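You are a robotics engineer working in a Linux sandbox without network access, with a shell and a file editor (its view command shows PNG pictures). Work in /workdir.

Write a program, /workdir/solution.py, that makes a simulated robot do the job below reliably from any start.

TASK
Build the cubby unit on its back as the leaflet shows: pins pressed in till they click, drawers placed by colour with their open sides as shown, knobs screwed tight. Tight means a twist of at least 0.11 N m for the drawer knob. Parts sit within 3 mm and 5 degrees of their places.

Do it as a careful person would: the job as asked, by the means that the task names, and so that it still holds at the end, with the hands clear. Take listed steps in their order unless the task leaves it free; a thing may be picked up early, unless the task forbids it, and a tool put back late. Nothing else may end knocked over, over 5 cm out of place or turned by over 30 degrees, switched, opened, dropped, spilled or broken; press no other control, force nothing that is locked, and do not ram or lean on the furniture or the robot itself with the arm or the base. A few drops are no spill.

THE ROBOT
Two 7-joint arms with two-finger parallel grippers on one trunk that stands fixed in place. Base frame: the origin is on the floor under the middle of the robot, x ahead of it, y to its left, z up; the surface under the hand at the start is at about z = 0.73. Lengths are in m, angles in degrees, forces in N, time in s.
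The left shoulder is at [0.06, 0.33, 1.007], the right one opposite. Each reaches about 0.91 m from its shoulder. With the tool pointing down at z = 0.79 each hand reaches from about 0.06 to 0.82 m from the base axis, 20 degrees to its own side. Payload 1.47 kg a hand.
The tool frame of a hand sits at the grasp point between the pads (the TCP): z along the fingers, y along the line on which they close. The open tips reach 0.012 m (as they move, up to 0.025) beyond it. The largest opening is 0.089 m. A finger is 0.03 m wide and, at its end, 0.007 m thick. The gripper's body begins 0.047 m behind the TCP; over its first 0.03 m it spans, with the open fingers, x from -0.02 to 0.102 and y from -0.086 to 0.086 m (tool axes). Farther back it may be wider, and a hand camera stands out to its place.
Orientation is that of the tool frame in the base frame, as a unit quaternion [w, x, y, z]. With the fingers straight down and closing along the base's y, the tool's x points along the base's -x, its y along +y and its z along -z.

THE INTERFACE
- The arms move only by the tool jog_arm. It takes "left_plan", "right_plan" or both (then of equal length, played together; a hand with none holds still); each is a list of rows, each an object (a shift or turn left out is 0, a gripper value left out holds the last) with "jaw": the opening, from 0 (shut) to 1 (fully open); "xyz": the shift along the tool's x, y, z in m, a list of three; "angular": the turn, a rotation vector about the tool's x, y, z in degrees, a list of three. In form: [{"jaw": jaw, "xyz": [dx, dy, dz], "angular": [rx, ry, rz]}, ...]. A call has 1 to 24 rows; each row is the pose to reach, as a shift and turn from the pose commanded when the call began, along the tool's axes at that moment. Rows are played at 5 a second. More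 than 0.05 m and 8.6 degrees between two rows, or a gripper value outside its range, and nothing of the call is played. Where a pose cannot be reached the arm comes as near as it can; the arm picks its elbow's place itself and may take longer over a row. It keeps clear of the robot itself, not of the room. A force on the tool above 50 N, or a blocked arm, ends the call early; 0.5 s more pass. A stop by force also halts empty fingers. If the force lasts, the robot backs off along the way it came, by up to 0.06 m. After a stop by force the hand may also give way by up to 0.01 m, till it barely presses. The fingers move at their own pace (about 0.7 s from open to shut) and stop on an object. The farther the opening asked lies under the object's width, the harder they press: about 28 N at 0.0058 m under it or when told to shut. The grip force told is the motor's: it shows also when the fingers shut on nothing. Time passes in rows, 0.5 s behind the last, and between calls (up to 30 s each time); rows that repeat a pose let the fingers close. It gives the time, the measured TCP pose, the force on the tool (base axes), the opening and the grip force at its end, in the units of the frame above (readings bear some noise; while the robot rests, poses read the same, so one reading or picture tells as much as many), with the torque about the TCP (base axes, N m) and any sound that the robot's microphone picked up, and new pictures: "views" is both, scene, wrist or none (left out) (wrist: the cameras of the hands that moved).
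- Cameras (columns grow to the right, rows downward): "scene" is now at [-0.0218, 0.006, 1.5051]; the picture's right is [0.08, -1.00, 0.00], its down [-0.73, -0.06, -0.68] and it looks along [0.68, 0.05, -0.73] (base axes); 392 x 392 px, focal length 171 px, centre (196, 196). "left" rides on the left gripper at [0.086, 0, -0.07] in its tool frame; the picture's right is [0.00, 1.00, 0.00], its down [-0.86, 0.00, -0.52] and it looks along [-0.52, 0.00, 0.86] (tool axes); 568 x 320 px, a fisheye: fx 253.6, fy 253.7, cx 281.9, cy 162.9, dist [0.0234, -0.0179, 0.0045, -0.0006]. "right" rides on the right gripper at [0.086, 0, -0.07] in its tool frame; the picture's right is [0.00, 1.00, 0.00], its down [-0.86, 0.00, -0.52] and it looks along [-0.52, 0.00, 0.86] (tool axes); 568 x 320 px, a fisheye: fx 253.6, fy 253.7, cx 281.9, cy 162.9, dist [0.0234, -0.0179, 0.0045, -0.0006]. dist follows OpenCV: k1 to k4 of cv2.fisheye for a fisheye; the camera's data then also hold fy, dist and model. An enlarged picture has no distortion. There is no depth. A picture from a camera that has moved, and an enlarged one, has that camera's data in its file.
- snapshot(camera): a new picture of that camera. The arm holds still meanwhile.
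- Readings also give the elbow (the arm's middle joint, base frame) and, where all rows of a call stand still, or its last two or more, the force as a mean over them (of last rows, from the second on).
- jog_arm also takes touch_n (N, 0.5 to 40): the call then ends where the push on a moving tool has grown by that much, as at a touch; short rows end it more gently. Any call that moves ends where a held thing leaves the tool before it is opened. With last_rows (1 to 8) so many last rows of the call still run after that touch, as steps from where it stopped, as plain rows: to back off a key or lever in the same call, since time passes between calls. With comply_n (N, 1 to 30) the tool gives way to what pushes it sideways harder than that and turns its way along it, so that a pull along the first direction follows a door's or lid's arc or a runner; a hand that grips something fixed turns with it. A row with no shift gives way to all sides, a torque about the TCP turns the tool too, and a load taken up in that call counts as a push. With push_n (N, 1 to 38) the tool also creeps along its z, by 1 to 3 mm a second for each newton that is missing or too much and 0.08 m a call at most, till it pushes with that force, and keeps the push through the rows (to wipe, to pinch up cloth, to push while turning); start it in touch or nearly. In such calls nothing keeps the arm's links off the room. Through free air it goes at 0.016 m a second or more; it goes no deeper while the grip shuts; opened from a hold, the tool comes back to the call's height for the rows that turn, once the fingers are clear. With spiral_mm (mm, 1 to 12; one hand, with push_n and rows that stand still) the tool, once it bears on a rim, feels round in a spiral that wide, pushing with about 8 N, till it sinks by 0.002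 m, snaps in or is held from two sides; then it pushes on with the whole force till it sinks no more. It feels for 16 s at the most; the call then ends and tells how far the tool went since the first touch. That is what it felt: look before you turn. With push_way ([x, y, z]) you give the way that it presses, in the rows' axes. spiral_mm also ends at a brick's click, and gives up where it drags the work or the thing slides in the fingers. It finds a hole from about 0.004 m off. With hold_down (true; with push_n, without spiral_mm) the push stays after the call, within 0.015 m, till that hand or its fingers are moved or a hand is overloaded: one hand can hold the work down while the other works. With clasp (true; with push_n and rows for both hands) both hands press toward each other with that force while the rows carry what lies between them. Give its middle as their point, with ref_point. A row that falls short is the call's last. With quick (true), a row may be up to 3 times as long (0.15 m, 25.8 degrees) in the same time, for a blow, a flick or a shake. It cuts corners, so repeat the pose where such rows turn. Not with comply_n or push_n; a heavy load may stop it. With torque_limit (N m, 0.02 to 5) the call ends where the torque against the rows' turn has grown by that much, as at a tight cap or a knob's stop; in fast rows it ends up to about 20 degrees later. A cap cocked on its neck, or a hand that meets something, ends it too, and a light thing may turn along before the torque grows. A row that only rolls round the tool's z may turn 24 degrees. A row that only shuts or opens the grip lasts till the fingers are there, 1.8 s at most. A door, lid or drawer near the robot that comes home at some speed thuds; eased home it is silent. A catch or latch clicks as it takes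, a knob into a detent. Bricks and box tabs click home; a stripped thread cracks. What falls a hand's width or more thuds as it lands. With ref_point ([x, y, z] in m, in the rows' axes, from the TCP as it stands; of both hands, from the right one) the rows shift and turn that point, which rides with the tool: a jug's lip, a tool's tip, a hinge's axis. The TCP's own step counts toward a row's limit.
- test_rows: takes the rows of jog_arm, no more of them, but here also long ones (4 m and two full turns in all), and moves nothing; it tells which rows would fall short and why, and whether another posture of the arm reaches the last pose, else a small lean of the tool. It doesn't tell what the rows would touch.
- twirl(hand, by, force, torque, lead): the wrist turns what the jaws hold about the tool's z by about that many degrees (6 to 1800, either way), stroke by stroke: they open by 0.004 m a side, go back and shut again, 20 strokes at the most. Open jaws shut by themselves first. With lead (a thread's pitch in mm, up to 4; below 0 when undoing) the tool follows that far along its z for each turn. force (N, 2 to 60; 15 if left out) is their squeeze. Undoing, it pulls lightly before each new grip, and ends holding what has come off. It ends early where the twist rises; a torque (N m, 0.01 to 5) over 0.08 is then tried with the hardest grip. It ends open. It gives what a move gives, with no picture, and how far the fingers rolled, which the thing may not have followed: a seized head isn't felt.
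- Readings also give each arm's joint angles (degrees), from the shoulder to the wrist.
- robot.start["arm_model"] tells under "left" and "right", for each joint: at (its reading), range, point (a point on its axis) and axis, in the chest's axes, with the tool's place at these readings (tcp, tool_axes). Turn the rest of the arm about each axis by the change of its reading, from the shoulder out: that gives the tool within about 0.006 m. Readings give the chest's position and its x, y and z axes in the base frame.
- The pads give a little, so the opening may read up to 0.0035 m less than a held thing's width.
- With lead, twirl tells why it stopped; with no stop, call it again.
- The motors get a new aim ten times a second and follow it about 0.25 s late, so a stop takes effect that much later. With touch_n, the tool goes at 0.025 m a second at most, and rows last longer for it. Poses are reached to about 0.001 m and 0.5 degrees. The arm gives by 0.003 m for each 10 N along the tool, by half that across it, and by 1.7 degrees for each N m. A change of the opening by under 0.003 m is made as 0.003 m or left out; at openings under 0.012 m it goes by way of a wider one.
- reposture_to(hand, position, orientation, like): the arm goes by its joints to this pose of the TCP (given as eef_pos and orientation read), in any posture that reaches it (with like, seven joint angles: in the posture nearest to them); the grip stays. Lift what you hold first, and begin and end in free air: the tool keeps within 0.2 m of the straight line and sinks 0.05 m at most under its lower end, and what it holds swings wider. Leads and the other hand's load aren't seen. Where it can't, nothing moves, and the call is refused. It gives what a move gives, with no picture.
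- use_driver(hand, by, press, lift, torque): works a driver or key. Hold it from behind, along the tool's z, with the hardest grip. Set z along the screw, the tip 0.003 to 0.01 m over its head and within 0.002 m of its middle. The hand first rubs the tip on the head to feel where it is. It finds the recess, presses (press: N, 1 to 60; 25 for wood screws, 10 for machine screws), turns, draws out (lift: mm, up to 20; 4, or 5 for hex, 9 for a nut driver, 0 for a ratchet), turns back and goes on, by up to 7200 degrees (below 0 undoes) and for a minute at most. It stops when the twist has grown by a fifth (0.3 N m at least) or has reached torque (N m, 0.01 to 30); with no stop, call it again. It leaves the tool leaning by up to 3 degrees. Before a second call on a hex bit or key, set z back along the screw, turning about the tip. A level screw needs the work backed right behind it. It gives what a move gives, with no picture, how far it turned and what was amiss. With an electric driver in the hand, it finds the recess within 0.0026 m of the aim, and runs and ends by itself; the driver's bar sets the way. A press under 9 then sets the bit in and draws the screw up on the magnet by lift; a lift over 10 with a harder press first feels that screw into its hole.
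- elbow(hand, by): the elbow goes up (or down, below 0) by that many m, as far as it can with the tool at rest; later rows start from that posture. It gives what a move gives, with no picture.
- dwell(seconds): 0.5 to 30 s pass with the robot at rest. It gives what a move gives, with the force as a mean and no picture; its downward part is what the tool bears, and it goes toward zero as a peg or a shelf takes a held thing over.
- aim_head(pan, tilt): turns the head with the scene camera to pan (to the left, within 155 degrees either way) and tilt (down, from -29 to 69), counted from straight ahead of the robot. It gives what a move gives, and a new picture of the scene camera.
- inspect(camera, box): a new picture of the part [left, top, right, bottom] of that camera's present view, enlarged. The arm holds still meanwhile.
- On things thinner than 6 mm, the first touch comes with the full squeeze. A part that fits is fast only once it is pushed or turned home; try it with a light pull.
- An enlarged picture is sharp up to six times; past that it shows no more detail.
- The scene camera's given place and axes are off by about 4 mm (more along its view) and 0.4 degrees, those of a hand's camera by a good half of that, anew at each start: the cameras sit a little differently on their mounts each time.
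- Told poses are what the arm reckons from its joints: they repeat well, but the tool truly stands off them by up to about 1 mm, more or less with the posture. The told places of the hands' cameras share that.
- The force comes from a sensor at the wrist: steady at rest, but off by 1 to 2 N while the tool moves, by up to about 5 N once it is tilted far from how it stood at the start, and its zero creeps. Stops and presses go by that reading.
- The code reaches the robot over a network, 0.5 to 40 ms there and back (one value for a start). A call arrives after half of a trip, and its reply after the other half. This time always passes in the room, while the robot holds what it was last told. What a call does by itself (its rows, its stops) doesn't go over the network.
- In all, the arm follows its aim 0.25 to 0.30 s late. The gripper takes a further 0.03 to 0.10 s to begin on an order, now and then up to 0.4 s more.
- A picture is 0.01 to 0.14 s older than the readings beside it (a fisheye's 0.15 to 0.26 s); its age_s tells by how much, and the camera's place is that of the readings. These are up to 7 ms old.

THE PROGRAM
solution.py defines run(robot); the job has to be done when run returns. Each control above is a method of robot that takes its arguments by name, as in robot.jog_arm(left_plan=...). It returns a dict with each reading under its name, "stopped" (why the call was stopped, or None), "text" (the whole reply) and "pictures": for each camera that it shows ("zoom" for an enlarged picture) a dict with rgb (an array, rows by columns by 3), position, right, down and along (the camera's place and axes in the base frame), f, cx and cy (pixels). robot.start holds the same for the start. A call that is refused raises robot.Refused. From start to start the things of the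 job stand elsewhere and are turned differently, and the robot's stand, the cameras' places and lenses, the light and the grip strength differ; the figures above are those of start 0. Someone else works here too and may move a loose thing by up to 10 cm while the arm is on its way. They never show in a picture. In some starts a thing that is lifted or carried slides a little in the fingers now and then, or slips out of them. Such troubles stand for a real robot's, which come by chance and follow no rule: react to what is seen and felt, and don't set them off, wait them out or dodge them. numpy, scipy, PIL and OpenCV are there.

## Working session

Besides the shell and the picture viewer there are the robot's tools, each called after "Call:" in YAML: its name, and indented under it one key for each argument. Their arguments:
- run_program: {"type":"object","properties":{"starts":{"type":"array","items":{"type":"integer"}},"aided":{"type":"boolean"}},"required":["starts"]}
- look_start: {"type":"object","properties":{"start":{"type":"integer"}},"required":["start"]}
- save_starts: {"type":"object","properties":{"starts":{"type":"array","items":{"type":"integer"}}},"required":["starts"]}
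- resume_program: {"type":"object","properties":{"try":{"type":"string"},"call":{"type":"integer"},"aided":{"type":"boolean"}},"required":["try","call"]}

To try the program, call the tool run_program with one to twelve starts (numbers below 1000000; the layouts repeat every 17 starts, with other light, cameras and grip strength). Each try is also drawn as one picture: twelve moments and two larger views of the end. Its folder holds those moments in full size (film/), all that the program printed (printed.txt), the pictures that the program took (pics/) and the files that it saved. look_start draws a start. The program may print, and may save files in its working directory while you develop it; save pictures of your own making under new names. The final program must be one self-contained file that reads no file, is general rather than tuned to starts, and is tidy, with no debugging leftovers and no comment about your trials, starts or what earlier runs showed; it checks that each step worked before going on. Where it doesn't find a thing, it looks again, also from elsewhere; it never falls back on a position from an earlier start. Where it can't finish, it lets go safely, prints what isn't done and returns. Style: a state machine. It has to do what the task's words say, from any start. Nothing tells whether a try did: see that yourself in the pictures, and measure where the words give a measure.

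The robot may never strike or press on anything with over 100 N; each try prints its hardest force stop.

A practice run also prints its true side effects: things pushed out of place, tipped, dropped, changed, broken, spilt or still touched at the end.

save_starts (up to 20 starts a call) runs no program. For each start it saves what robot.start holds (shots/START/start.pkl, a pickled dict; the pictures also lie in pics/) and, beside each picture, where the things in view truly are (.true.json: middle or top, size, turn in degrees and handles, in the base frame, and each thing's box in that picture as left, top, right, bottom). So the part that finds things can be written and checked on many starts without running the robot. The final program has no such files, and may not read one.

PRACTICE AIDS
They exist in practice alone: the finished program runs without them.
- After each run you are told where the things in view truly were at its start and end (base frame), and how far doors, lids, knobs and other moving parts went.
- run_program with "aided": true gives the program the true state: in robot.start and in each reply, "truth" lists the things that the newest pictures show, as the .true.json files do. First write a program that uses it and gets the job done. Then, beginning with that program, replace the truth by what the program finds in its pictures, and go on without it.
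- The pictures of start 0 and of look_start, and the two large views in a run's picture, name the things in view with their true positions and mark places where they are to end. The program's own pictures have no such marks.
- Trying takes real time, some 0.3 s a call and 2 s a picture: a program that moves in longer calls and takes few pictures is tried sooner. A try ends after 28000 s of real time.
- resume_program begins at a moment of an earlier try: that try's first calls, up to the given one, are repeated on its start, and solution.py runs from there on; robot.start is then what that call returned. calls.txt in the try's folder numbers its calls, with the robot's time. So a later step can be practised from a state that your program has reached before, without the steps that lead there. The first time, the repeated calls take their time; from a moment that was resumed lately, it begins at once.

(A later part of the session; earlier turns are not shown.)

```bash
cd /workdir; cat parts/00_head.py parts/10_shapes.py
```

```text
"""Builds the cubby unit on its back panel as the leaflet shows.

Poses are 4 x 4 matrices in the base frame, lengths are in m, angles in degrees.
The unit's frame lies in the middle of the back panel's upper face.
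"""
import itertools
from collections import Counter, namedtuple
from enum import Enum, auto
from functools import cache, cached_property

import cv2
import numpy as np
from numpy.linalg import inv, norm
from scipy import ndimage
from scipy.spatial.transform import Rotation

X, Y, Z = np.eye(3)


class Trouble(Exception):
    """A step did not go as it should."""


# ---------------------------------------------------------------- geometry

def shift(*offset):
    pose = np.eye(4)
    pose[:3, 3] = np.ravel(offset)
    return pose


def turn(axis, degrees=1.0):
    pose = np.eye(4)
    pose[:3, :3] = Rotation.from_rotvec(np.radians(degrees) * np.asarray(axis, float)).as_matrix()
    return pose


def raised(pose, height):
    return shift(0, 0, height) @ pose


def apply(pose, points):
    return np.asarray(points) @ pose[:3, :3].T + pose[:3, 3]


def unit(vector):
    return vector / np.maximum(norm(vector, axis=-1, keepdims=True), 1e-9)


def rotvec(pose):
    return Rotation.from_matrix(pose[:3, :3]).as_rotvec(degrees=True)


def bearing(vector):
    return np.degrees(np.arctan2(vector[..., 1], vector[..., 0]))


def angle_between(a, b):
    return np.degrees(np.arctan2(norm(np.cross(a, b), axis=-1), (a * b).sum(-1)))


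def wrapped(degrees):
    return (degrees + 180) % 360 - 180


def frame(origin, y_axis, z_axis):
    """The pose with this z axis whose y axis is as near to the given one as can be."""
    z_axis = unit(np.asarray(z_axis, float))
    x_axis = unit(np.cross(y_axis, z_axis))
    pose = shift(origin)
    pose[:3, :3] = np.column_stack([x_axis, np.cross(z_axis, x_axis), z_axis])
    return pose


def apart(a, b, lever=0.05):
    """How far poses differ, with a turn counted as the way that it makes at the end of the lever."""
    return norm((a - b)[..., :3, :], axis=-2) @ [lever / 2, lever / 2, lever / 2, 1]


def moved(pose, step, axes):
    """The pose after a step of shift and turn that is told in the given axes."""
    return axes @ shift(step[:3]) @ turn(step[3:]) @ inv(axes) @ pose


class Table:
    """Arrays with one row for each item."""

    def __init__(self, *columns):
        self.columns = columns

    def __len__(self):
        return len(self.columns[0])

    def __add__(self, other):
        return type(self)(*map(np.concatenate, zip(self.columns, other.columns)))

    def __radd__(self, _):
        return self

    def __getitem__(self, which):
        return type(self)(*(column[which] for column in self.columns))


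class Solids(Table):
    """A set of boxes and of cylinders round their own z axis."""

    def __init__(self, *columns):
        super().__init__(*columns)
        self.centre, self.axes, self.half, self.is_round = columns

    @classmethod
    def of(cls, *spans, is_round=False):
        """Each span is (x from, x to, y from, y to, z from, z to)."""
        spans = np.array(spans, float).reshape(-1, 3, 2)
        count = len(spans)
        return cls(spans.mean(2), np.tile(np.eye(3), (count, 1, 1)),
                   abs(spans[..., 1] - spans[..., 0]) / 2, np.full(count, is_round))

    @classmethod
    def rod(cls, radius, low, high):
        return cls.of((-radius, radius, -radius, radius, low, high), is_round=True)

    def at(self, poses):
        """These solids at a pose, or at each of several poses."""
        poses = np.reshape(poses, (-1, 1, 4, 4))
        centres = (poses[..., :3, :3] @ self.centre[..., None])[..., 0] + poses[..., :3, 3]
        return Solids(centres.reshape(-1, 3), (poses[..., :3, :3] @ self.axes).reshape(-1, 3, 3),
                      np.tile(self.half, (len(poses), 1)), np.tile(self.is_round, len(poses)))

    def extent(self, directions):
        """How far each solid reaches from its centre along its (solids, ..., 3) directions."""
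        local = abs(directions.reshape(len(self), -1, 3) @ self.axes) * self.half[:, None]
        across = np.where(self.is_round[:, None], np.hypot(local[..., 0], local[..., 1]),
                          local[..., 0] + local[..., 1])
        return (across + local[..., 2]).reshape(directions.shape[:-1])

    def bounds(self):
        extent = self.extent(np.tile(np.eye(3), (len(self), 1, 1)))
        return self.centre - extent, self.centre + extent

    def bottom(self):
        return self.bounds()[0][:, 2].min()

    def gaps(self, poses, other, sweeps=np.zeros(3), horizon=0.012):
        """At each pose, the least gap to the other solids on the way of its sweep; the horizon at most."""
        gaps = np.full(len(poses), horizon)
        sweeps = np.broadcast_to(sweeps, (len(poses), 3))
        other_low, other_high = other.bounds()
        for first in range(0, len(poses), 200):
            own = self.at(poses[first:first + 200])
            sweep = np.repeat(sweeps[first:first + 200], len(self), 0)
            low, high = own.bounds()
            low, high = low + np.minimum(sweep, 0) - horizon, high + np.maximum(sweep, 0) + horizon
            near = np.nonzero(((low.min(0) < other_high) & (high.max(0) > other_low)).all(1))[0]
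            i, j = np.nonzero(((low[:, None] < other_high[near]) & (high[:, None] > other_low[near])).all(2))
            if len(i):
                np.minimum.at(gaps, first + i // len(self), own[i].separations(other[near[j]], sweep[i]))
        return gaps

    def gap(self, other):
        return self.gaps(np.eye(4)[None], other)[0]

    def separations(self, other, sweeps):
        """The widest gap along any parting axis between each swept solid and its counterpart."""
        between = other.centre - self.centre - sweeps / 2
        own, theirs = self.axes.transpose(0, 2, 1), other.axes.transpose(0, 2, 1)
        axes = unit(np.concatenate([own, theirs, np.cross(own[:, :, None], theirs[:, None]).reshape(-1, 9, 3),
                                    np.cross(own, sweeps[:, None]), (between * [1, 1, 0])[:, None]], 1))
        gaps = (abs(axes @ between[..., None]) - abs(axes @ sweeps[..., None]) / 2)[..., 0]
        return np.where(norm(axes, axis=2) > 0.5, gaps - self.extent(axes) - other.extent(axes), -1).max(1)

    def hide(self, eye, points, grown=-0.0004):
        """Which points lie behind or in these solids, seen from the eye."""
        sight = unit(points.mean(0) - eye)
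        spread = norm(np.cross(points - eye, sight), axis=1).max()
        near = self[norm(np.cross(self.centre - eye, sight), axis=1) < spread + norm(self.half, axis=1)]
        half = near.half * np.where(near.is_round[:, None], [0.7, 0.7, 1], 1) + grown
        start = np.einsum('ni,nij->nj', eye - near.centre, near.axes)[:, None]
        way = (points - eye) @ near.axes
        way = np.where(abs(way) < 1e-9, 1e-9, way)
        first, second = (-half[:, None] - start) / way, (half[:, None] - start) / way
        enter, leave = np.minimum(first, second).max(2), np.maximum(first, second).min(2)
        return ((enter < leave) & (enter < 1) & (leave > 0)).any(0)


# ---------------------------------------------------------------- the kit

BOARD, HEIGHT, SLOT, TENON = 0.012, 0.07, 0.0128, 0.008
TABLE_HEIGHT = 0.73
MAT_LEVEL, TABLE_LEVEL = -0.012, -0.024
COLOURS = ('wood', 'beech', 'black', 'mat', 'white', 'brass', 'red', 'yellow', 'green', 'blue')
Grip = namedtuple('Grip', 'point axis width cost')


class Marks(Table):
    """What a camera sees of a thing: points on its edges, and coloured points on its faces.

    A mark has a point, the edge's direction and the normals of the two faces that meet there,
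    the radius by which the edge is eased, and a tag: EDGE, OUTLINE or the index of a colour.
    """

    EDGE, OUTLINE = -1, -2

    def __init__(self, *columns):
        super().__init__(*columns)
        self.point, self.way, self.first, self.second, self.radius, self.tag = columns

    @classmethod
    def along(cls, start, end, first, second, radius, tag, step):
        count = max(1, round(norm(end - start) / step))
        points = start + (np.arange(count)[:, None] + 0.5) / count * (end - start)
        return cls(points, *(np.repeat([value], count, 0)
                             for value in (unit(end - start), first, second, radius, tag)))

    @classmethod
    def paint(cls, start, end, normal, colour, step):
        return cls.along(np.array(start), np.array(end), normal, normal, 0.0, COLOURS.index(colour), step)

    @classmethod
    def prism(cls, outline, low, high, wall, cap, radius=0.0, step=0.004):
        """An anticlockwise outline, drawn out along z."""
        corners = np.array([(x, y, 0) for x, y in outline])
        ends = np.roll(corners, -1, 0)
        normals = np.cross(unit(ends - corners), Z)
        marks = []
        for start, end, normal, before in zip(corners, ends, normals, np.roll(normals, 1, 0)):
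            marks.append(cls.along(start + low * Z, start + high * Z, before, normal, radius, cls.EDGE, step))
            for level, side, share in ((low, -Z, 0.3), (high, Z, 0.7)):
                marks.append(cls.along(start + level * Z, end + level * Z, normal, side, radius, cls.EDGE, step))
                band, inset = (low + share * (high - low)) * Z, level * Z - 0.004 * normal
                marks.append(cls.paint(start + band, end + band, normal, wall, 4 * step))
                marks.append(cls.paint(start + inset, end + inset, side, cap, 3 * step))
        return sum(marks)

    @classmethod
    def hole(cls, radius):
        """The rim of a hole that goes down from the origin."""
        rim = cls.along(radius * X - 1e-5 * Y, radius * X + 1e-5 * Y, Z, Z, 0.0, cls.EDGE, 1)
        return sum(rim.at(turn(Z, degrees)) for degrees in range(0, 360, 15))

    @classmethod
    def lathe(cls, profile, colour):
        """A profile of radii and heights, from the top down, turned round z."""
        points = np.array([(radius, 0, z) for radius, z in profile])
        normals = np.cross(unit(np.diff(points, axis=0)), Y)
        marks = []
        for k, (start, end, normal) in enumerate(zip(points, points[1:], normals)):
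            if k and np.cross(normals[k - 1], normal) @ Y > 0:
                tag = cls.EDGE if max(abs(normals[k - 1:k + 1, 2])) > 0.99 else cls.OUTLINE
                marks.append(cls.along(start - 1e-5 * Y, start + 1e-5 * Y, normals[k - 1], normal, 0.0, tag, 1))
            if abs(start[2] - end[2]) > 0.004:
                marks.append(cls.along(start, end, *(apply(turn(Z, side), normal) for side in (-7.5, 7.5)),
                                       0.0, cls.OUTLINE, 0.002))
            if norm(end - start) > 0.005:
                marks.append(cls.paint(start, end, normal, colour, 0.015))
        return sum(sum(marks).at(turn(Z, degrees)) for degrees in range(0, 360, 15))

    def at(self, pose):
        turned = (column @ pose[:3, :3].T for column in (self.way, self.first, self.second))
        return Marks(apply(pose, self.point), *turned, self.radius, self.tag)

    def some(self, count):
        return self[np.random.default_rng(0).permutation(len(self))[:count]]


def rectangle(half_x, half_y):
    return [(-half_x, -half_y), (half_x, -half_y), (half_x, half_y), (-half_x, half_y)]


class Shape:
    """A kind of thing. Its frame lies in the middle of its body's top.

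    Its pegs go into other things, and its seats are the points of its top that take other things.
    """

    def __init__(self, name, size, body, marks, pegs=None, grips=(), turns=(0,), seats=((0, 0, 0),)):
        self.name, self.size, self.grips, self.seats = name, np.array(size), grips, seats
        self.body, self.solids = body, body + pegs if pegs else body
        self.symmetry = [turn(Z, degrees) for degrees in turns]
        self.is_round = len(turns) > 2
        self.middle = -Z * size[2] / 2
        self.marks = marks
        self.sample, self.sketch = (marks[marks.tag < 0].some(count * (8 if self.is_round else 3))
                                    + marks[marks.tag >= 0].some(count) for count in (48, 16))


def board(name, length, face, notches=(), slots=(), tenons=()):
    """A board on edge, with notches from above, slots from below and tenons."""
    def steps(level, places, width, rise):
        return [(x + side * width / 2, level + up * rise)
                for x in places for side, up in ((-1, 0), (-1, 1), (1, 1), (1, 0))]

    end, half = length / 2, BOARD / 2
    lower = steps(-HEIGHT, slots, SLOT, 0.046) + steps(-HEIGHT, tenons, 0.024, -TENON)
    outline = [(-end, -HEIGHT), *lower, (end, -HEIGHT), (end, 0), *steps(0, notches, SLOT, -0.024)[::-1], (-end, 0)]
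    cuts = [-end, *(x + side * SLOT / 2 for x in notches + slots for side in (-1, 1)), end]
    body = Solids.of((-end, end, -half, half, -0.024 if slots else -HEIGHT, -0.024 if notches else 0),
                     *((a, b, -half, half, -HEIGHT, 0) for a, b in zip(cuts[::2], cuts[1::2]) if len(cuts) > 2))
    pegs = Solids.of(*((x - 0.012, x + 0.012, -half, half, -HEIGHT - TENON, -HEIGHT) for x in tenons))
    marks = Marks.prism(outline, -half, half, 'wood', face, 0.002).at(turn(X, 90))
    seats = [(x, 0, 0) for x in slots]
    marks = sum([marks, *(Marks.hole(0.0033).at(shift(seat)) for seat in seats)])
    places = (0, -0.035, 0.035, -0.064, 0.064) if length > 0.1 else (0,)
    grips = [Grip((x, 0, z), Y, BOARD, abs(x) * 30 + cost) for x in places for z, cost in ((-0.025, 0), (-0.045, 2))]
    if length > 0.1:
        grips += [Grip((x, 0, -HEIGHT / 2), Z, HEIGHT, 1 + abs(x) * 10) for x in (0, -0.064, 0.064)]
    else:
        grips += [Grip((0, 0, z), X, length, 1) for z in (-0.012, -0.035, -0.058)]
    return Shape(name, (length, BOARD, HEIGHT), body, marks, pegs, grips, (0, 180), seats)


def drawer(colour):
    """A drawer on its back end: the front with its stud is on top, the open side faces -y."""
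    x, y = 0.0265, 0.025
    body = Marks.prism(rectangle(x, y), -0.08, -0.008, 'beech', 'beech')
    front = Marks.prism(rectangle(x - 0.008, y - 0.008), -0.008, 0, colour, colour)
    marks = (body[(body.tag < 0) | (body.first @ Y > -0.5)] + front[front.tag >= 0]
             + Marks.prism(rectangle(x, y), -0.008, 0, colour, colour))
    grips = [Grip((0, 0, -0.0095), X, 2 * x, 0)]
    grips += [Grip((0, side * 0.017, z), X, 2 * x, 1) for side in (-1, 1) for z in (-0.008, -0.072)]
    grips += [Grip((side * 0.018, 0, z), Y, 2 * y, 2) for side in (-1, 1) for z in (-0.006, -0.074)]
    return Shape(f'{colour} drawer', (2 * x, 2 * y, 0.08), Solids.of((-x, x, -y, y, -0.08, 0)), marks,
                 Solids.rod(0.003, 0, 0.009), grips)


def turned_part(name, colour, head, stem, profile):
    """A round head of 12 mm height on a stem; the profile is in mm."""
    profile = np.array([(0, 0), *profile, (0, profile[-1][1])]) / 1000
    grips = [Grip((0, 0, -0.012), Y, head, 0), Grip((0, 0, -0.006), Y, head, 0.7)]
    return Shape(name, (head, head, 0.012), Solids.rod(head / 2, -0.012, 0), Marks.lathe(profile, colour),
                 Solids.rod(stem / 2, profile[-1, 1], -0.012), grips, range(0, 360, 30))


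def back_panel():
    x, y = 0.088, 0.125
    solids = Solids.of((-x, x, -y, y, -BOARD, 0))
    marks = Marks.prism(rectangle(x, y), -BOARD, 0, 'wood', 'wood')
    marks = marks[(marks.second @ Z > 0.5) & (np.minimum(*(abs(marks.point[:, :2]) - (x, y)).T) < -0.008)]
    mortise = Marks.prism(rectangle(0.0124, SLOT / 2), -BOARD, 0, 'wood', 'wood')
    mortise = mortise[(mortise.second @ Z > 0.5) & (mortise.tag < 0)]
    for place in (*itertools.product((-0.032, 0.032), (-0.1, -0.1 / 3, 0.1)), (0.032, 0.1 / 3)):
        marks += mortise.at(shift(*place, 0))
    around = Marks.prism(rectangle(x + 0.022, y + 0.022), -0.02, -BOARD, 'mat', 'mat', step=0.012)
    return Shape('back panel', (2 * x, 2 * y, BOARD), solids, marks + around[(around.first @ Z > 0.5)])


def block(name, size, colour, step=0.004):
    x, y, z = size
    return Shape(name, size, Solids.of((-x / 2, x / 2, -y / 2, y / 2, -z, 0)),
                 Marks.prism(rectangle(x / 2, y / 2), -z, 0, colour, colour, step=step), turns=(0, 180))


PANEL = back_panel()
SIDE = board('side panel', 0.176, 'black', notches=(-0.064, 0, 0.064), tenons=(-0.032, 0.032))
SHELF = board('shelf board', 0.25, 'wood', slots=(-0.1, 0.1))
DIVIDER = board('divider', 0.051, 'black', tenons=(0,))
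PIN = turned_part('locking pin', 'brass', 0.016, 0.006,
                  [(6.5, 0), (8, -1.5), (8, -10.5), (6.5, -12), (3, -12), (3, -45), (2, -48)])
KNOB = turned_part('knob', 'beech', 0.024, 0.018, [(9.9, 0), (12, -3), (12, -9), (9, -14), (9, -22)])
DRAWERS = {colour: drawer(colour) for colour in ('red', 'yellow', 'green', 'blue')}
PIN_BLOCK = block('block', (0.17, 0.026, 0.026), 'beech')
LEAFLET = block('leaflet', (0.297, 0.42, 0.002), 'white', 0.01)
```

```bash
cd /workdir; cat parts/20_rig.py
```

```text
# ---------------------------------------------------------------- arms

FULL_OPENING = 0.0888
CAMERA = np.array([0.086, 0, -0.07])
FINGERS_DOWN = turn(Y, 180)


def tip_length(opening):
    """How far the finger tips reach beyond the TCP."""
    return np.interp(opening, [0, 0.0137, 0.0268, 0.04, 0.0532, 0.0708, FULL_OPENING],
                     [0.0243, 0.0255, 0.0254, 0.0242, 0.0227, 0.0186, 0.0124])


def fingers(opening, widest=None):
    """The room that the fingers take between two openings, in the tool frame."""
    widest = widest or opening
    inner, outer, tip, root = opening / 2, widest / 2, tip_length(opening), tip_length(widest) - 0.04
    one = np.array([(-0.015, 0.015, inner, outer + 0.007, root, tip),
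                    (-0.009, 0.009, inner + 0.007, outer + 0.0145, root, tip - 0.008),
                    (-0.014, 0.014, inner + 0.003, outer + 0.021, root - 0.016, tip - 0.04),
                    (-0.014, 0.014, inner + 0.003, outer + 0.04, root - 0.045, tip - 0.052)])
    return Solids.of(*one, *(one * [1, 1, -1, -1, 1, 1]))


PALM = Solids.of((-0.028, 0.028, -0.054, 0.054, -0.1, -0.045))
HAND = PALM + Solids.of((-0.04, 0.04, -0.054, 0.054, -0.2, -0.1), (-0.065, 0.065, -0.065, 0.065, -0.31, -0.2),
                        (-0.057, -0.03, -0.02, 0.02, -0.12, -0.076), (0.07, 0.104, -0.018, 0.018, -0.1, -0.055),
                        (0.03, 0.09, -0.008, 0.008, -0.125, -0.085))


class Rig:
    """The robot, its newest readings and its two arms."""

    def __init__(self, robot):
        self.robot = robot
        self.readings = dict(robot.start)
        self.arms = [Arm(self, side) for side in ('left', 'right')]

    def call(self, tool, **arguments):
        try:
            reply = getattr(self.robot, tool)(**arguments)
        except self.robot.Refused as refusal:
            raise Trouble(f'{tool} was refused: {refusal}') from refusal
        self.readings.update(reply)
        return reply

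    def other(self, arm):
        return self.arms[arm is self.arms[0]]


class Arm:
    """One arm. It keeps track of the commanded pose, from which the rows count."""

    def __init__(self, rig, side):
        self.rig, self.side = rig, side
        model = rig.readings['arm_model'][side]
        points, tool_z = np.array(model['point']), np.array(model['tool_axes'][2])
        wrist_to_tcp = np.array(model['tcp']) - points[5]
        self.shoulder = points[0] + rig.readings['chest position']
        self.length = norm(points[3] - points[0]) + norm(points[4] - points[3])
        self.hand_length = wrist_to_tcp @ tool_z
        self.wrist_offset = norm(np.cross(wrist_to_tcp, tool_z))
        self.roll_sense = -np.sign(np.dot(model['axis'][6], tool_z))
        self.outward = np.sign(self.shoulder[1])
        self.posture = list(self.reading('joint angles'))
        self.aim = self.pose
        self.mishaps = []

    def reading(self, name):
        return self.rig.readings[f'{self.side}_{name}']

    @property
    def pose(self):
        pose = shift(self.reading('eef_pos'))
        pose[:3, :3] = Rotation.from_quat(np.roll(self.reading('orientation'), -1)).as_matrix()
        return pose

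    @property
    def opening(self):
        return self.reading('grip_width')

    @property
    def roll(self):
        """The last joint's angle, counted like the hand's turn about the vertical."""
        return self.roll_sense * self.reading('joint angles')[6]

    @property
    def solids(self):
        """The room that the arm takes, with the limbs drawn generously."""
        joints = [self.shoulder, np.array(self.reading('elbow')), self.wrist(self.pose)]
        limbs = sum(Solids.rod(0.125, -0.08, norm(end - start) + 0.08).at(frame(start, X + Y, end - start))
                    for start, end in zip(joints, joints[1:]))
        return limbs + (HAND + fingers(self.opening)).at(self.pose)

    def wrist(self, poses):
        return poses[..., :3, 3] - self.hand_length * poses[..., :3, 2]

    def outreach(self, poses):
        return bearing(self.wrist(poses) - self.shoulder)

    def roll_for(self, poses, near=0.0):
        """The roll of the wrist that poses roughly take."""
        x, z = poses[..., :3, 0], poses[..., :3, 2]
        heading = bearing(x + x[..., 2:] * (z - Z) / np.maximum(1 - z[..., 2:], 1e-6))
        return near + wrapped(heading - self.outreach(poses) - near)

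    def effort(self, poses):
        """How awkward poses are for this arm; infinite where they are out of reach."""
        tool_z, to_wrist = poses[..., :3, 2], self.wrist(poses) - self.shoulder
        aside = norm(np.cross(to_wrist, tool_z), axis=-1)
        slack = self.length - np.hypot((to_wrist * tool_z).sum(-1), aside - self.wrist_offset)
        roll = abs(self.roll_for(poses))
        effort = (np.maximum(0, 0.05 - slack) * 50 + np.maximum(0, roll - 115) / 15
                  + np.maximum(0, 0.24 - norm(to_wrist, axis=-1)) * 30 + (angle_between(-Z, tool_z) / 28) ** 2
                  + np.maximum(0, -self.outward * to_wrist[..., 1] - 0.4) * 12)
        for pose in self.mishaps:
            effort = effort + 8 * np.exp(-(apart(poses, raised(pose, 0.05)) / 0.09) ** 2)
        return np.where((slack < 0.008) | (roll > 155), np.inf, effort)

    def path(self, goals, step=0.048, degrees=8.3):
        """Rows along straight lines through the goals; the wrist turns the way that it is free to."""
        def lean(pose):
            return unit(np.cross(-Z, pose[:3, 2])) * angle_between(-Z, pose[:3, 2])

        rows, last = [], self.aim
        roll = self.roll_for(last, self.roll)
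        for goal in goals:
            next_roll = self.roll_for(goal, roll if norm(rotvec(inv(last) @ goal)) < 15 else 0)
            start, end = last[:3, 3], goal[:3, 3]
            heading = roll + self.outreach(last)
            swing = next_roll - roll + wrapped(self.outreach(goal) - self.outreach(last))
            count = int(np.ceil(max(norm(end - start) / step, 1e-6,
                                    1.1 * np.hypot(swing, norm(lean(goal) - lean(last))) / degrees)))
            for share in np.arange(1, count + 1) / count:
                rows.append(shift(start + share * (end - start)) @ turn(lean(last) + share * (lean(goal) - lean(last)))
                            @ turn(Z, heading + share * swing + 180) @ FINGERS_DOWN)
            last, roll = goal, next_roll
        return rows

    def plan(self, poses, opening=None):
        rows = [{'xyz': step[:3, 3].tolist(), 'angular': rotvec(step).tolist()}
                for step in (inv(self.aim) @ pose for pose in poses)]
        if opening is not None:
            for row in rows:
                row['jaw'] = float(np.clip(opening / FULL_OPENING, 0, 1))
        return {f'{self.side}_plan': rows}

    def play(self, poses, opening=None, **options):
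        """Plays rows until they end or a stop comes, and gives the last reply."""
        while True:
            count = next((k for k, pose in enumerate(poses[:24])
                          if norm(rotvec(inv(self.aim) @ pose)) > 170), 24)
            batch, poses = poses[:max(count, 1)], poses[max(count, 1):]
            reply = self.rig.call('jog_arm', **self.plan(batch, opening), **options)
            self.follow(batch, reply, options)
            if reply['stopped'] or not poses:
                return reply

    def follow(self, batch, reply, options):
        """Updates the commanded pose after a call."""
        lag = inv(batch[-1]) @ self.pose
        if reply['stopped'] and "on the row's line" in reply['stopped']:
            way = unit(batch[-1][:3, 3] - self.aim[:3, 3])
            self.aim = shift(way * (way @ (self.pose[:3, 3] - self.aim[:3, 3]))) @ self.aim
        elif reply['stopped'] or 'push_n' in options or norm(lag[:3, 3]) > 0.012:
            self.aim = self.pose
        elif norm(self.reading('contact_force')) < 3:
            self.aim = batch[-1] @ shift(0.25 * lag[:3, 3]) @ turn(rotvec(lag), 0.25)
        else:
            self.aim = batch[-1]

    def can_reach(self, goals):
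        """Whether the arm would get through these poses."""
        reply = self.rig.call('test_rows', **self.plan(self.path(goals, step=0.3, degrees=45)[:24]))
        return 'fall short' not in reply['text']

    def move(self, *goals, opening=None, settle=0):
        """Goes through the goals in free air, with a beat at each corner."""
        corners = [pose for goal in goals[:-1] for pose in (goal, goal)]
        reply = self.play(self.path(corners + [goals[-1]] * (1 + settle)), opening)
        if reply['stopped'] or norm(self.pose[:3, 3] - goals[-1][:3, 3]) > 0.006:
            raise Trouble(f'the {self.side} hand did not get there: {reply["stopped"]}')

    def reposture(self, goal):
        """Goes to a pose high up, in the posture that is most like the one at the start."""
        quaternion = np.roll(Rotation.from_matrix(goal[:3, :3]).as_quat(), 1)
        self.rig.call('reposture_to', hand=self.side, position=goal[:3, 3].tolist(), orientation=quaternion.tolist(),
                      like=[*self.posture[:6], float(self.roll_sense * self.roll_for(goal))])
        self.aim = self.pose

    def feel(self, goal, force, step=0.005):
        """Creeps to the goal and stops at a touch."""
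        return self.play(self.path([goal], step=step), touch_n=force)

    def press(self, force, rows=4, **options):
        """Pushes straight down with a force."""
        return self.play([self.aim] * rows, push_n=force, push_way=(-self.aim[2, :3]).tolist(), **options)

    def jaws(self, opening):
        return self.play([self.aim], opening)

    def twirl(self, **options):
        reply = self.rig.call('twirl', hand=self.side, **options)
        self.aim = self.pose
        return reply
```

```bash
cd /workdir; cat parts/30_vision.py parts/35_eyes.py
```

```text
# ---------------------------------------------------------------- vision

BINS = 12
GLARE = 5.35
PALETTE = {
    # The middle and the spread of log brightness, log red / green and log green / blue.
    'wood': ((-0.6, 0.02, 0.02), (1.4, 0.11, 0.14)),
    'beech': ((-0.6, 0.08, 0.08), (1.3, 0.1, 0.14)),
    'black': ((-1.2, -0.05, -0.05), (0.9, 0.14, 0.14)),
    'mat': ((-0.5, -0.17, -0.15), (0.8, 0.09, 0.12)),
    'white': ((0.05, -0.09, -0.2), (0.5, 0.11, 0.13)),
    'brass': ((-0.7, 0.08, 0.52), (1.6, 0.14, 0.28)),
    'red': ((-0.6, 0.6, -0.13), (0.9, 0.3, 0.17)),
    'yellow': ((-0.35, 0.03, 0.62), (1.0, 0.13, 0.45)),
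    'green': ((-0.5, -0.56, 0.2), (0.9, 0.25, 0.17)),
    'blue': ((-0.45, -0.42, -0.58), (0.9, 0.25, 0.22)),
}
TONES, SPREADS = np.array([PALETTE[colour] for colour in COLOURS]).transpose(1, 0, 2)
TO_TONE = np.array([[1 / 3, 1, 0], [1 / 3, -1, 1], [1 / 3, 0, -1]])


def told_pose(picture):
    pose = shift(picture['position'])
    axes = np.column_stack([picture['right'], picture['down'], picture['along']])
    pose[:3, :3] = Rotation.from_matrix(axes).as_matrix()
    return pose


class Camera:
    """A camera's correction: how it sits on its mount, and how it renders the back panel's wood."""

    def __init__(self, slack):
        self.slack = np.repeat(slack, 3)
        self.mount = np.eye(4)
        self.wood = np.array([5.15, 0.15, 0.26])

    def balance(self, views, points):
        """Takes the tone of wood from these points on the back panel."""
        spots = [(view, *view.index(view.project(points))) for view in views]
        self.wood = np.median(np.concatenate([view.tones[row, column][free] for view, row, column, free in spots]), 0)


class View:
    """An enlarged picture, with the solids of the robot that may hide things in it."""

    def __init__(self, picture, camera, screens):
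        self.camera, self.screens = camera, screens
        self.told = told_pose(picture)
        self.focal, self.centre = picture['f'], np.array([picture['cx'], picture['cy']]) - 0.5
        self.image = np.log(cv2.GaussianBlur(picture['rgb'].astype(np.float32), (0, 0), 0.7) + 12)
        self.size = len(self.image)

    @property
    def pose(self):
        return self.told @ self.camera.mount

    @property
    def eye(self):
        return self.pose[:3, 3]

    def project(self, points):
        local = apply(inv(self.pose), points)
        return local[..., :2] / np.maximum(local[..., 2:], 1e-3) * self.focal + self.centre

    def rays(self, pixels):
        flat = (pixels - self.centre) / self.focal
        return np.concatenate([flat, np.ones_like(flat[..., :1])], -1) @ self.pose[:3, :3].T

    def index(self, pixels):
        """Rows and columns of these pixels, and which of them show more than the robot."""
        column, row = np.moveaxis(np.clip(pixels + 0.5, 0, self.size - 1).astype(int), -1, 0)
        return row, column, self.free[row, column]

    def shows(self, point):
        return self.index(self.project(point))[2]

    @cached_property
    def free(self):
        cells = np.stack(np.meshgrid(*[np.arange(2, self.size, 4.0)] * 2), -1)
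        hidden = self.screens.hide(self.eye, self.eye + 2 * self.rays(cells.reshape(-1, 2)), 0.0005)
        free = ~np.kron(hidden.reshape(cells.shape[:2]), np.ones((4, 4), bool))[:self.size, :self.size]
        return ndimage.binary_erosion(free, iterations=3)

    @cached_property
    def tones(self):
        return cv2.GaussianBlur(self.image, (0, 0), 1.2) @ TO_TONE

    @cached_property
    def edges(self):
        """For each direction, how near each pixel is to a clear edge that runs that way."""
        dx, dy = (cv2.Sobel(self.image, -1, *order, scale=1 / 8) for order in ((1, 0), (0, 1)))
        cosine, sine = (cv2.GaussianBlur(part.sum(2), (0, 0), 1) for part in (dy * dy - dx * dx, -2 * dx * dy))
        strength, angle = np.hypot(cosine, sine) ** 0.5, np.arctan2(sine, cosine)
        strength = np.maximum(strength - 2 * np.median(strength), 0)
        strength /= strength + 0.03
        maps = []
        for k in range(BINS):
            near = strength * np.exp(8 * (np.cos(angle - np.float32(2 * np.pi * k / BINS)) - 1))
            for _ in range(6):
                near = np.maximum(near, 0.72 * cv2.dilate(near, None))
            maps.append(near)
        return (np.array(maps) * 255).astype(np.uint8)

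    @cached_property
    def lines(self):
        """The two ends of each straight edge in the picture."""
        finder = cv2.createLineSegmentDetector()
        channels = np.clip((self.image - 2.4) * 80, 0, 255).astype(np.uint8).transpose(2, 0, 1)
        ends = np.concatenate([np.reshape(found, (-1, 2, 2)) for found in
                               (finder.detect(channel.copy())[0] for channel in channels[::2]) if found is not None])
        length = norm(ends[:, 1] - ends[:, 0], axis=1) * self.index(ends.mean(1))[2]
        return ends[np.argsort(-length)[:min(700, (length > 12).sum())]]

    def edge_at(self, pixels, ways):
        row, column, free = self.index(pixels)
        direction = np.rint(np.arctan2(ways[..., 1], ways[..., 0]) * (BINS / np.pi)).astype(int) % BINS
        return self.edges[direction, row, column] / 255, free

    def colour_at(self, pixels, tags):
        row, column, free = self.index(pixels)
        tones = self.tones[row, column]
        off = (tones - self.camera.wood - TONES[tags]) / SPREADS[tags]
        glint = (tones[..., 0] > GLARE) & (tags == COLOURS.index('brass'))
        return np.maximum(1 / (1 + (off * off).sum(-1) ** 2 / 4), 0.7 * glint), free

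    def facing(self, marks, eyes):
        """Which marks face each of the eyes; these are given in the marks' frame."""
        least = np.where(marks.tag < 0, 0, 0.3) * norm(eyes - marks.point[:1].sum(0), axis=-1, keepdims=True)
        first, second = (eyes @ normal.T - (marks.point * normal).sum(1) > least
                         for normal in (marks.first, marks.second))
        return np.where(marks.tag == Marks.OUTLINE, first ^ second, first | second)

    def seen(self, marks, solids):
        """The edge marks in sight, each moved to where its eased edge shows."""
        marks = marks[(marks.tag < 0) & self.facing(marks, self.eye)]
        marks = marks[self.shows(marks.point)]
        if len(marks):
            marks = marks[~solids.hide(self.eye, marks.point)]
        sight, corner = marks.point - self.eye, marks.first + marks.second
        grazing = unit(np.cross(sight, marks.way))
        grazing *= np.sign((grazing * corner).sum(1, keepdims=True))
        on_outline = (sight * marks.first).sum(1) * (sight * marks.second).sum(1) < 0
        bulge = np.where(on_outline[:, None], grazing, unit(corner))
        return marks.point + marks.radius[:, None] * (bulge - corner), marks.way, on_outline

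    def offsets(self, points, ways, reach):
        """How far the picture's edges lie from the points: the normals, the distances and their weights."""
        sight = points - self.eye
        normals = unit(np.cross(sight, ways))
        pixels = self.project(points)
        across, along = ((self.project(points + 1e-4 * way) - pixels) * 1e4 for way in (normals, ways))
        reach = np.maximum(reach, 1.5 / norm(across, axis=1))[:, None]
        steps = np.linspace(-1.5, 1.5, 31) * reach
        spots = pixels[:, None] + steps[..., None] * across[:, None]

        def sample(aside):
            where = (spots + aside[:, None]).astype(np.float32)
            return cv2.remap(self.image, where, None, cv2.INTER_LINEAR, borderMode=cv2.BORDER_REPLICATE)

        slope = norm(sum(sample(k * unit(along) + 0.7 * unit(across)) - sample(k * unit(along) - 0.7 * unit(across))
                         for k in (-1.5, 0, 1.5)), axis=2) / 4.2
        peaks = (slope[:, 1:-1] >= slope[:, :-2]) & (slope[:, 1:-1] >= slope[:, 2:])
        best = (peaks * slope[:, 1:-1] * np.exp(-(steps / reach)[:, 1:-1] ** 2)).argmax(1) + 1
        rows = np.arange(len(points))
        before, top, after = (slope[rows, best + k] for k in (-1, 0, 1))
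        finer = np.clip((before - after) / np.minimum(2 * (before - 2 * top + after), -1e-9), -1, 1)
        weights = top ** 2 / (top ** 2 + 0.04 ** 2) * norm(np.cross(unit(sight), ways), axis=1)
        return normals, steps[rows, best] + finer * 0.1 * reach[:, 0], weights


def likeness(marks, poses, views, solids=None, trust=0.0):
    """How well the pictures show the marks at each pose, from 0 to 1; it tends to trust where few are in sight."""
    is_edge = marks.tag < 0
    edge_marks, colour_marks = marks[is_edge], marks[~is_edge]
    totals = np.zeros((4, len(poses)))
    for view in views:
        to_camera = inv(view.pose) @ poses
        turned, offset = to_camera[:, :3, :3].transpose(0, 2, 1), to_camera[:, None, :3, 3]
        eyes = -(offset @ to_camera[:, :3, :3])[:, 0]
        for k, some in ((0, edge_marks), (2, colour_marks)):
            shown = view.facing(some, eyes)
            local = (some.point @ turned + offset)[shown]
            flat = local[:, :2] / np.maximum(local[:, 2:], 1e-3)
            which, mark = np.nonzero(shown)
            if k == 0:
                ways = (some.way @ turned)[shown]
                value, free = view.edge_at(flat * view.focal + view.centre, ways[:, :2] - flat * ways[:, 2:])
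            else:
                value, free = view.colour_at(flat * view.focal + view.centre, some.tag[mark])
            if solids is not None and len(local):
                free &= ~solids.hide(view.eye, apply(view.pose, local))
            totals[k:k + 2] += [np.bincount(which, weights, len(poses)) for weights in (value * free, free)]
    edge, colour = ((totals[k] + share * trust) / (totals[k + 1] + share + 1e-9)
                    for k, share in ((0, 0.04 * len(edge_marks)), (2, 0.02 * len(colour_marks))))
    return edge * colour if len(edge_marks) else colour


def distinct(poses, count):
    """The first so many of the poses that are not much like an earlier one."""
    chosen = poses[:1]
    for pose in poses[1:]:
        if len(chosen) < count and apart(pose, chosen, 0.03).min() > 0.008:
            chosen = np.concatenate([chosen, [pose]])
    return chosen


def climb(shape, poses, views, slack, axes=None, keep=16):
    """The best of the poses, each improved by random steps of about the slack in the given axes."""
    for marks, count in ((shape.sketch[shape.sketch.tag >= 0], 10000), (shape.sketch, 1500), (shape.sample, 600)):
        scores = [likeness(marks, poses[k:k + 500], views) for k in range(0, len(poses), 500)]
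        poses = poses[np.argsort(-np.concatenate(scores))[:count]]
    poses, random, tries = distinct(poses, keep), np.random.default_rng(0), 24
    for scale in (1, 0.7, 0.5, 0.35, 0.2):
        steps = random.normal(size=(tries, 6)) * slack * scale * (random.random((tries, 6)) < 0.6)
        motions = np.array([np.eye(4)] + [shift(step[:3]) @ turn(step[3:]) for step in steps])
        pivots = np.array([shift(apply(pose, shape.middle)) if axes is None else axes for pose in poses])[:, None]
        trials = pivots @ motions @ inv(pivots) @ poses[:, None]
        scores = likeness(shape.sample, trials.reshape(-1, 4, 4), views).reshape(len(poses), -1)
        poses = trials[np.arange(len(poses)), scores.argmax(1)]
    scores = scores.max(1)
    return distinct(poses[np.argsort(-scores)[:np.sum(scores >= 0.45 * scores.max())]], keep)


def refine(shape, pose, views, solids, slack, axes=None, cameras=(), reaches=(0.003, 0.002, 0.0013, 0.001)):
    """Fits the shape's edges to the pictures; the listed cameras are corrected along with it."""
    axes = shift(apply(pose, shape.middle)) if axes is None else axes
    stiffness = np.diag(np.concatenate([slack, *(camera.slack for camera in cameras)]) ** -2.0)
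    state = np.concatenate([np.zeros(6), *([*camera.mount[:3, 3], *rotvec(camera.mount)] for camera in cameras)])

    def rates(points, normals, origin):
        return np.hstack([normals @ origin[:3, :3],
                          np.radians(np.cross(points - origin[:3, 3], normals)) @ origin[:3, :3]])

    for reach in reaches:
        now, found = moved(pose, state[:6], axes), []
        for view in views:
            points, ways, on_outline = view.seen(shape.marks.at(now), solids + shape.solids.at(now))
            if len(points):
                normals, offsets, weights = view.offsets(points, ways, reach)
                rows = [rates(points, normals, axes)]
                rows += [-rates(points, normals, view.pose) * (view.camera is camera) for camera in cameras]
                found.append((np.hstack(rows), offsets, weights * (0.5 + 0.5 * on_outline)))
        if not found:
            break
        rows, offsets, weights = map(np.concatenate, zip(*found))
        step = np.zeros_like(state)
        for width in (1, 0.6, 0.35):
            weighted = rows.T * weights / (1 + ((offsets - rows @ step) / (width * reach)) ** 2) / 0.001 ** 2
            step = np.linalg.solve(weighted @ rows + stiffness, weighted @ offsets - stiffness @ state)
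        state = state + step
        for k, camera in enumerate(cameras, 1):
            camera.mount = moved(np.eye(4), state[6 * k:6 * k + 6], np.eye(4))
    return moved(pose, state[:6], axes)


def straight_edges(views, low, high):
    """The straight edges in a box of space that the views agree on, as pairs of ends."""
    found = []
    for a, b in itertools.combinations(views, 2):
        rays = a.rays(a.lines), b.rays(b.lines)
        normal_a, normal_b = (unit(np.cross(ends[:, 0], ends[:, 1])) for ends in rays)
        depth = (normal_b @ (b.eye - a.eye)) / (rays[0] @ normal_b.T + 1e-12)
        middle = a.eye + np.einsum('ikj,ikx->ijx', depth, rays[0]) / 2
        i, j = np.nonzero(((middle > low) & (middle < high)).all(2) & (abs(normal_a @ normal_b.T) < 0.98))
        ends_a = a.eye + depth[i, :, j, None] * rays[0][i]
        ends_b = b.eye + rays[1][j] * ((normal_a[i] @ (a.eye - b.eye))[:, None]
                                       / (rays[1][j] * normal_a[i, None]).sum(2))[..., None]
        way = unit(ends_a[:, 1] - ends_a[:, 0])
        span_a, span_b = (np.sort(((ends - ends_a[:, :1]) * way[:, None]).sum(2)) for ends in (ends_a, ends_b))
        span = np.column_stack([np.maximum(span_a, span_b)[:, 0], np.minimum(span_a, span_b)[:, 1]])
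        good = np.diff(span)[:, 0] > np.maximum(0.011, 0.4 * np.maximum(np.diff(span_a), np.diff(span_b))[:, 0])
        found.append((ends_a[:, :1] + span[..., None] * way[:, None])[good])
    ends = np.concatenate(found)
    points = ends[:, :1] + np.linspace(0.1, 0.9, 7)[:, None] * (ends[:, 1:] - ends[:, :1])
    support = 0
    for view in views:
        pixels = view.project(points)
        value, free = view.edge_at(pixels, pixels[:, -1:] - pixels[:, :1])
        support += (free * np.maximum(value - 0.3, -0.1)).mean(1)
    ends = ends[np.argsort(-support * norm(ends[:, 1] - ends[:, 0], axis=1) ** 0.3)]
    cells = np.rint(np.hstack([ends.mean(1) / 0.005, np.diff(ends, axis=1)[:, 0] ** 2 / 0.0005]))
    return ends[np.sort(np.unique(cells, axis=0, return_index=True)[1])[:700]]


def box_guesses(shape, ends):
    """Poses at which a corner of the shape's body lies where two edges meet squarely, or where a level one ends."""
    tops = ends[:150][abs(ends[:150, 1, 2] - ends[:150, 0, 2]) < 0.003].reshape(-1, 1, 3)
    ends = np.concatenate([ends, tops - [0 * Z, 0.021 * Z]])
    way = unit(ends[:, 1] - ends[:, 0])
    i, j = np.nonzero(np.triu(abs(way @ way.T) < 0.1))
    between = ends[j, 0] - ends[i, 0]
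    meet = abs((between * np.cross(way[i], way[j])).sum(1)) < 0.003
    i, j, between = i[meet], j[meet], between[meet]
    corner = ends[i, 0] + way[i] * ((between * way[i]).sum(1) - (between * way[j]).sum(1)
                                    * (way[i] * way[j]).sum(1))[:, None]
    legs, spans = [], []
    for k in (i, j):
        span = ((ends[k] - corner[:, None]) * way[k, None]).sum(2)
        sign = np.sign(span.sum(1, keepdims=True))
        legs.append(way[k] * sign)
        spans.append(np.sort(span * sign))
    third = unit(np.cross(*legs))
    axes = np.stack([legs[0], np.cross(third, legs[0]), third], 2)
    poses = []
    for order in map(list, itertools.permutations(range(3))):
        size = shape.size[order]
        fits = np.all([(span[:, 0] > -0.004) & (span[:, 0] < 0.3 * length) & (span[:, 1] > 0.25 * length)
                       & (span[:, 1] < length + 0.005) for span, length in zip(spans, size)], 0)
        for side, flip_x, flip_z in itertools.product((-1, 1), (1, -1)[:3 - len(shape.symmetry)], (-1, 1)):
            own = axes[fits][:, :, np.argsort(order)]
            x, z = flip_x * own[:, :, 0], flip_z * own[:, :, 2]
            pose = np.tile(np.eye(4), (len(own), 1, 1))
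            pose[:, :3] = np.stack([x, np.cross(z, x), z, corner[fits] + axes[fits] @ (size * [1, 1, side] / 2)
                                    + z * shape.size[2] / 2], 2)
            poses.append(pose)
    return np.concatenate(poses)


def round_guesses(shape, views, low, high):
    """Poses at which the shape's head lies where the views show a round spot of its colour."""
    grid = np.stack(np.meshgrid(*map(np.arange, low, high, [0.004] * 3), indexing='ij'), -1)
    points, tag = grid.reshape(-1, 3), shape.sample.tag[-1]
    colours = [view.colour_at(view.project(points), tag) for view in views]
    count = sum(free for _, free in colours)
    likely = np.nonzero((sum(value * free for value, free in colours) > 0.45 * count) & (count > 1))[0]
    ring, score = np.array([turn(Z, degrees)[:2, 0] for degrees in range(0, 360, 30)]), np.zeros(len(points))
    for view, (colour, _) in zip(views, colours):
        radius = 0.53 * shape.size[0] * view.focal / norm(points[likely] - view.eye, axis=1)
        value, free = view.edge_at(view.project(points[likely])[:, None] + radius[:, None, None] * ring,
                                   ring[:, ::-1] * [-1, 1])
        score[likely] += (value * free).mean(1) * colour[likely] / (count[likely] + 1)
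    score *= score == ndimage.maximum_filter(score.reshape(grid.shape[:3]), 5).ravel()
    leans = [turn(Z, heading) @ turn(Y, lean) for lean, step in ((0, 360), (45, 45), (90, 30), (135, 90), (180, 360))
             for heading in range(0, 360, step)]
    return np.array([shift(points[k]) @ lean @ shift(-shape.middle) for k in np.argsort(-score)[:40] for lean in leans])


def anyhow(shape):
    """The slack of a pose that is free in every way."""
    return np.repeat([0.003, 0.25 / max(shape.size)], 3)


def sliding(shape):
    """The slack of a pose that rests on a level."""
    return anyhow(shape) * [1, 1, 0.01, 0.002, 0.002, 1]


def match(shape, pose, views, solids, trust=0.0):
    return likeness(shape.marks, pose[None], views, solids + shape.solids.at(pose), trust)[0]


def levelled(shape, pose, levels):
    """The pose squarely at rest on one of the levels, if it nearly is so."""
    axis = 2 if shape.is_round else abs(pose[2, :3]).argmax()
    up, middle = pose[:3, axis] * np.sign(pose[2, axis]), shift(apply(pose, shape.middle))
    if angle_between(up, Z) > (25 if shape.is_round else 10):
        return None
    pose = moved(pose, [0, 0, 0, *unit(np.cross(up, Z)) * angle_between(up, Z)], middle)
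    rise = min(np.array(levels) - shape.solids.at(pose).bottom(), key=abs)
    return raised(pose, rise) if abs(rise) < 0.006 else None


def openness(pose, views, solids):
    """How much the pictures speak for a drawer's open side being where this pose has it."""
    points = apply(pose, [[(x, -0.025, z) for x in np.linspace(-0.0245, 0.0245, 21)]
                          for z in np.linspace(-0.012, -0.055, 9)])
    evidence = 0
    for view in views:
        facing = unit(points[4, 10] - view.eye) @ pose[:3, 1]
        row, column, free = view.index(view.project(points))
        shown = (free & ~solids.hide(view.eye, points.reshape(-1, 3), 0.001).reshape(free.shape)).all(1)
        if facing > 0.15 and shown.any():
            light = view.image[row, column].mean(2)[shown]
            contrast = np.median(light.max(1) - light[:, 1:-1].min(1))
            evidence += facing * shown.mean() * np.clip(contrast - 0.24, -0.15, 0.25)
    return evidence


def settle(shape, pose, views, solids, levels):
    """A rough pose made exact, and the slack that it has."""
    pose = refine(shape, pose, views, solids, anyhow(shape))
    level = levelled(shape, pose, levels)
    if level is not None:
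        level = refine(shape, level, views, solids, sliding(shape))
        if match(shape, level, views, solids) > 0.88 * match(shape, pose, views, solids):
            return level, sliding(shape)
    return pose, anyhow(shape) / 3


def guesses(shapes, views, low, high):
    """Yields the shapes that may be in a box of space, each with a rough pose."""
    ends = None
    for shape in shapes:
        if shape.is_round:
            poses = round_guesses(shape, views, low, high)
        else:
            ends = straight_edges(views, low, high) if ends is None else ends
            poses = box_guesses(shape, ends)
        middles = (poses @ [*shape.middle, 1])[:, :3]
        poses = poses[middles[:, 2] - abs(poses[:, 2, :3]) @ shape.size / 2 > low[2] - 0.006]
        if len(poses):
            for pose in climb(shape, poses, views, anyhow(shape), keep=40 if shape.is_round else 16):
                yield shape, pose


class Eyes:
    """Takes enlarged pictures with the three cameras."""

    def __init__(self, rig):
        self.rig = rig
        self.lenses = dict(rig.readings['pictures'])
        self.cameras = {'scene': Camera((0.005, 0.5)), 'left': Camera((0.002, 0.3)), 'right': Camera((0.002, 0.3))}
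        self.seats = {arm.side: inv(arm.pose) @ told_pose(self.lenses[arm.side]) for arm in rig.arms}

    def picture(self, arm, point, radius):
        """A picture of the space round a point, from this arm's hand or else from the head."""
        name = arm.side if arm else 'scene'
        lens = self.lenses[name]
        local = apply(inv(arm.pose @ self.seats[name] if arm else told_pose(lens)), point)
        off_axis, angle = np.arctan2(norm(local[:2]), local[2]), np.arctan(radius / norm(local))
        pixel = (lens['cx'], lens['cy']) + lens['f'] * unit(local[:2]) * (off_axis if arm else np.tan(off_axis))
        size = np.array(lens['rgb'].shape[1::-1])
        half = int(np.clip(lens['f'] * angle, size[0] / 12 + 1, 145))
        left, top = np.clip(pixel - half, 0, size - 2 * half).astype(int).tolist()
        reply = self.rig.call('inspect', camera=name, box=[left, top, left + 2 * half, top + 2 * half])
        screens = sum(fingers(arm.opening).at(arm.pose) if other is arm else other.solids for other in self.rig.arms)
        return View(reply['pictures']['zoom'], self.cameras[name], screens)

    def turn_head(self, pan):
        self.lenses['scene'] = self.rig.call('aim_head', pan=pan, tilt=50)['pictures']['scene']


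def viewpoint(point, azimuth, slant, distance):
    """The tool's pose from which its camera sees the point above the fingers."""
    tool = turn(Z, azimuth + 180) @ turn(Y, 22 - slant) @ FINGERS_DOWN
    eye = point + distance * (turn(Z, azimuth) @ turn(Y, slant))[:3, 2]
    return shift(eye - tool[:3, :3] @ CAMERA) @ tool
```

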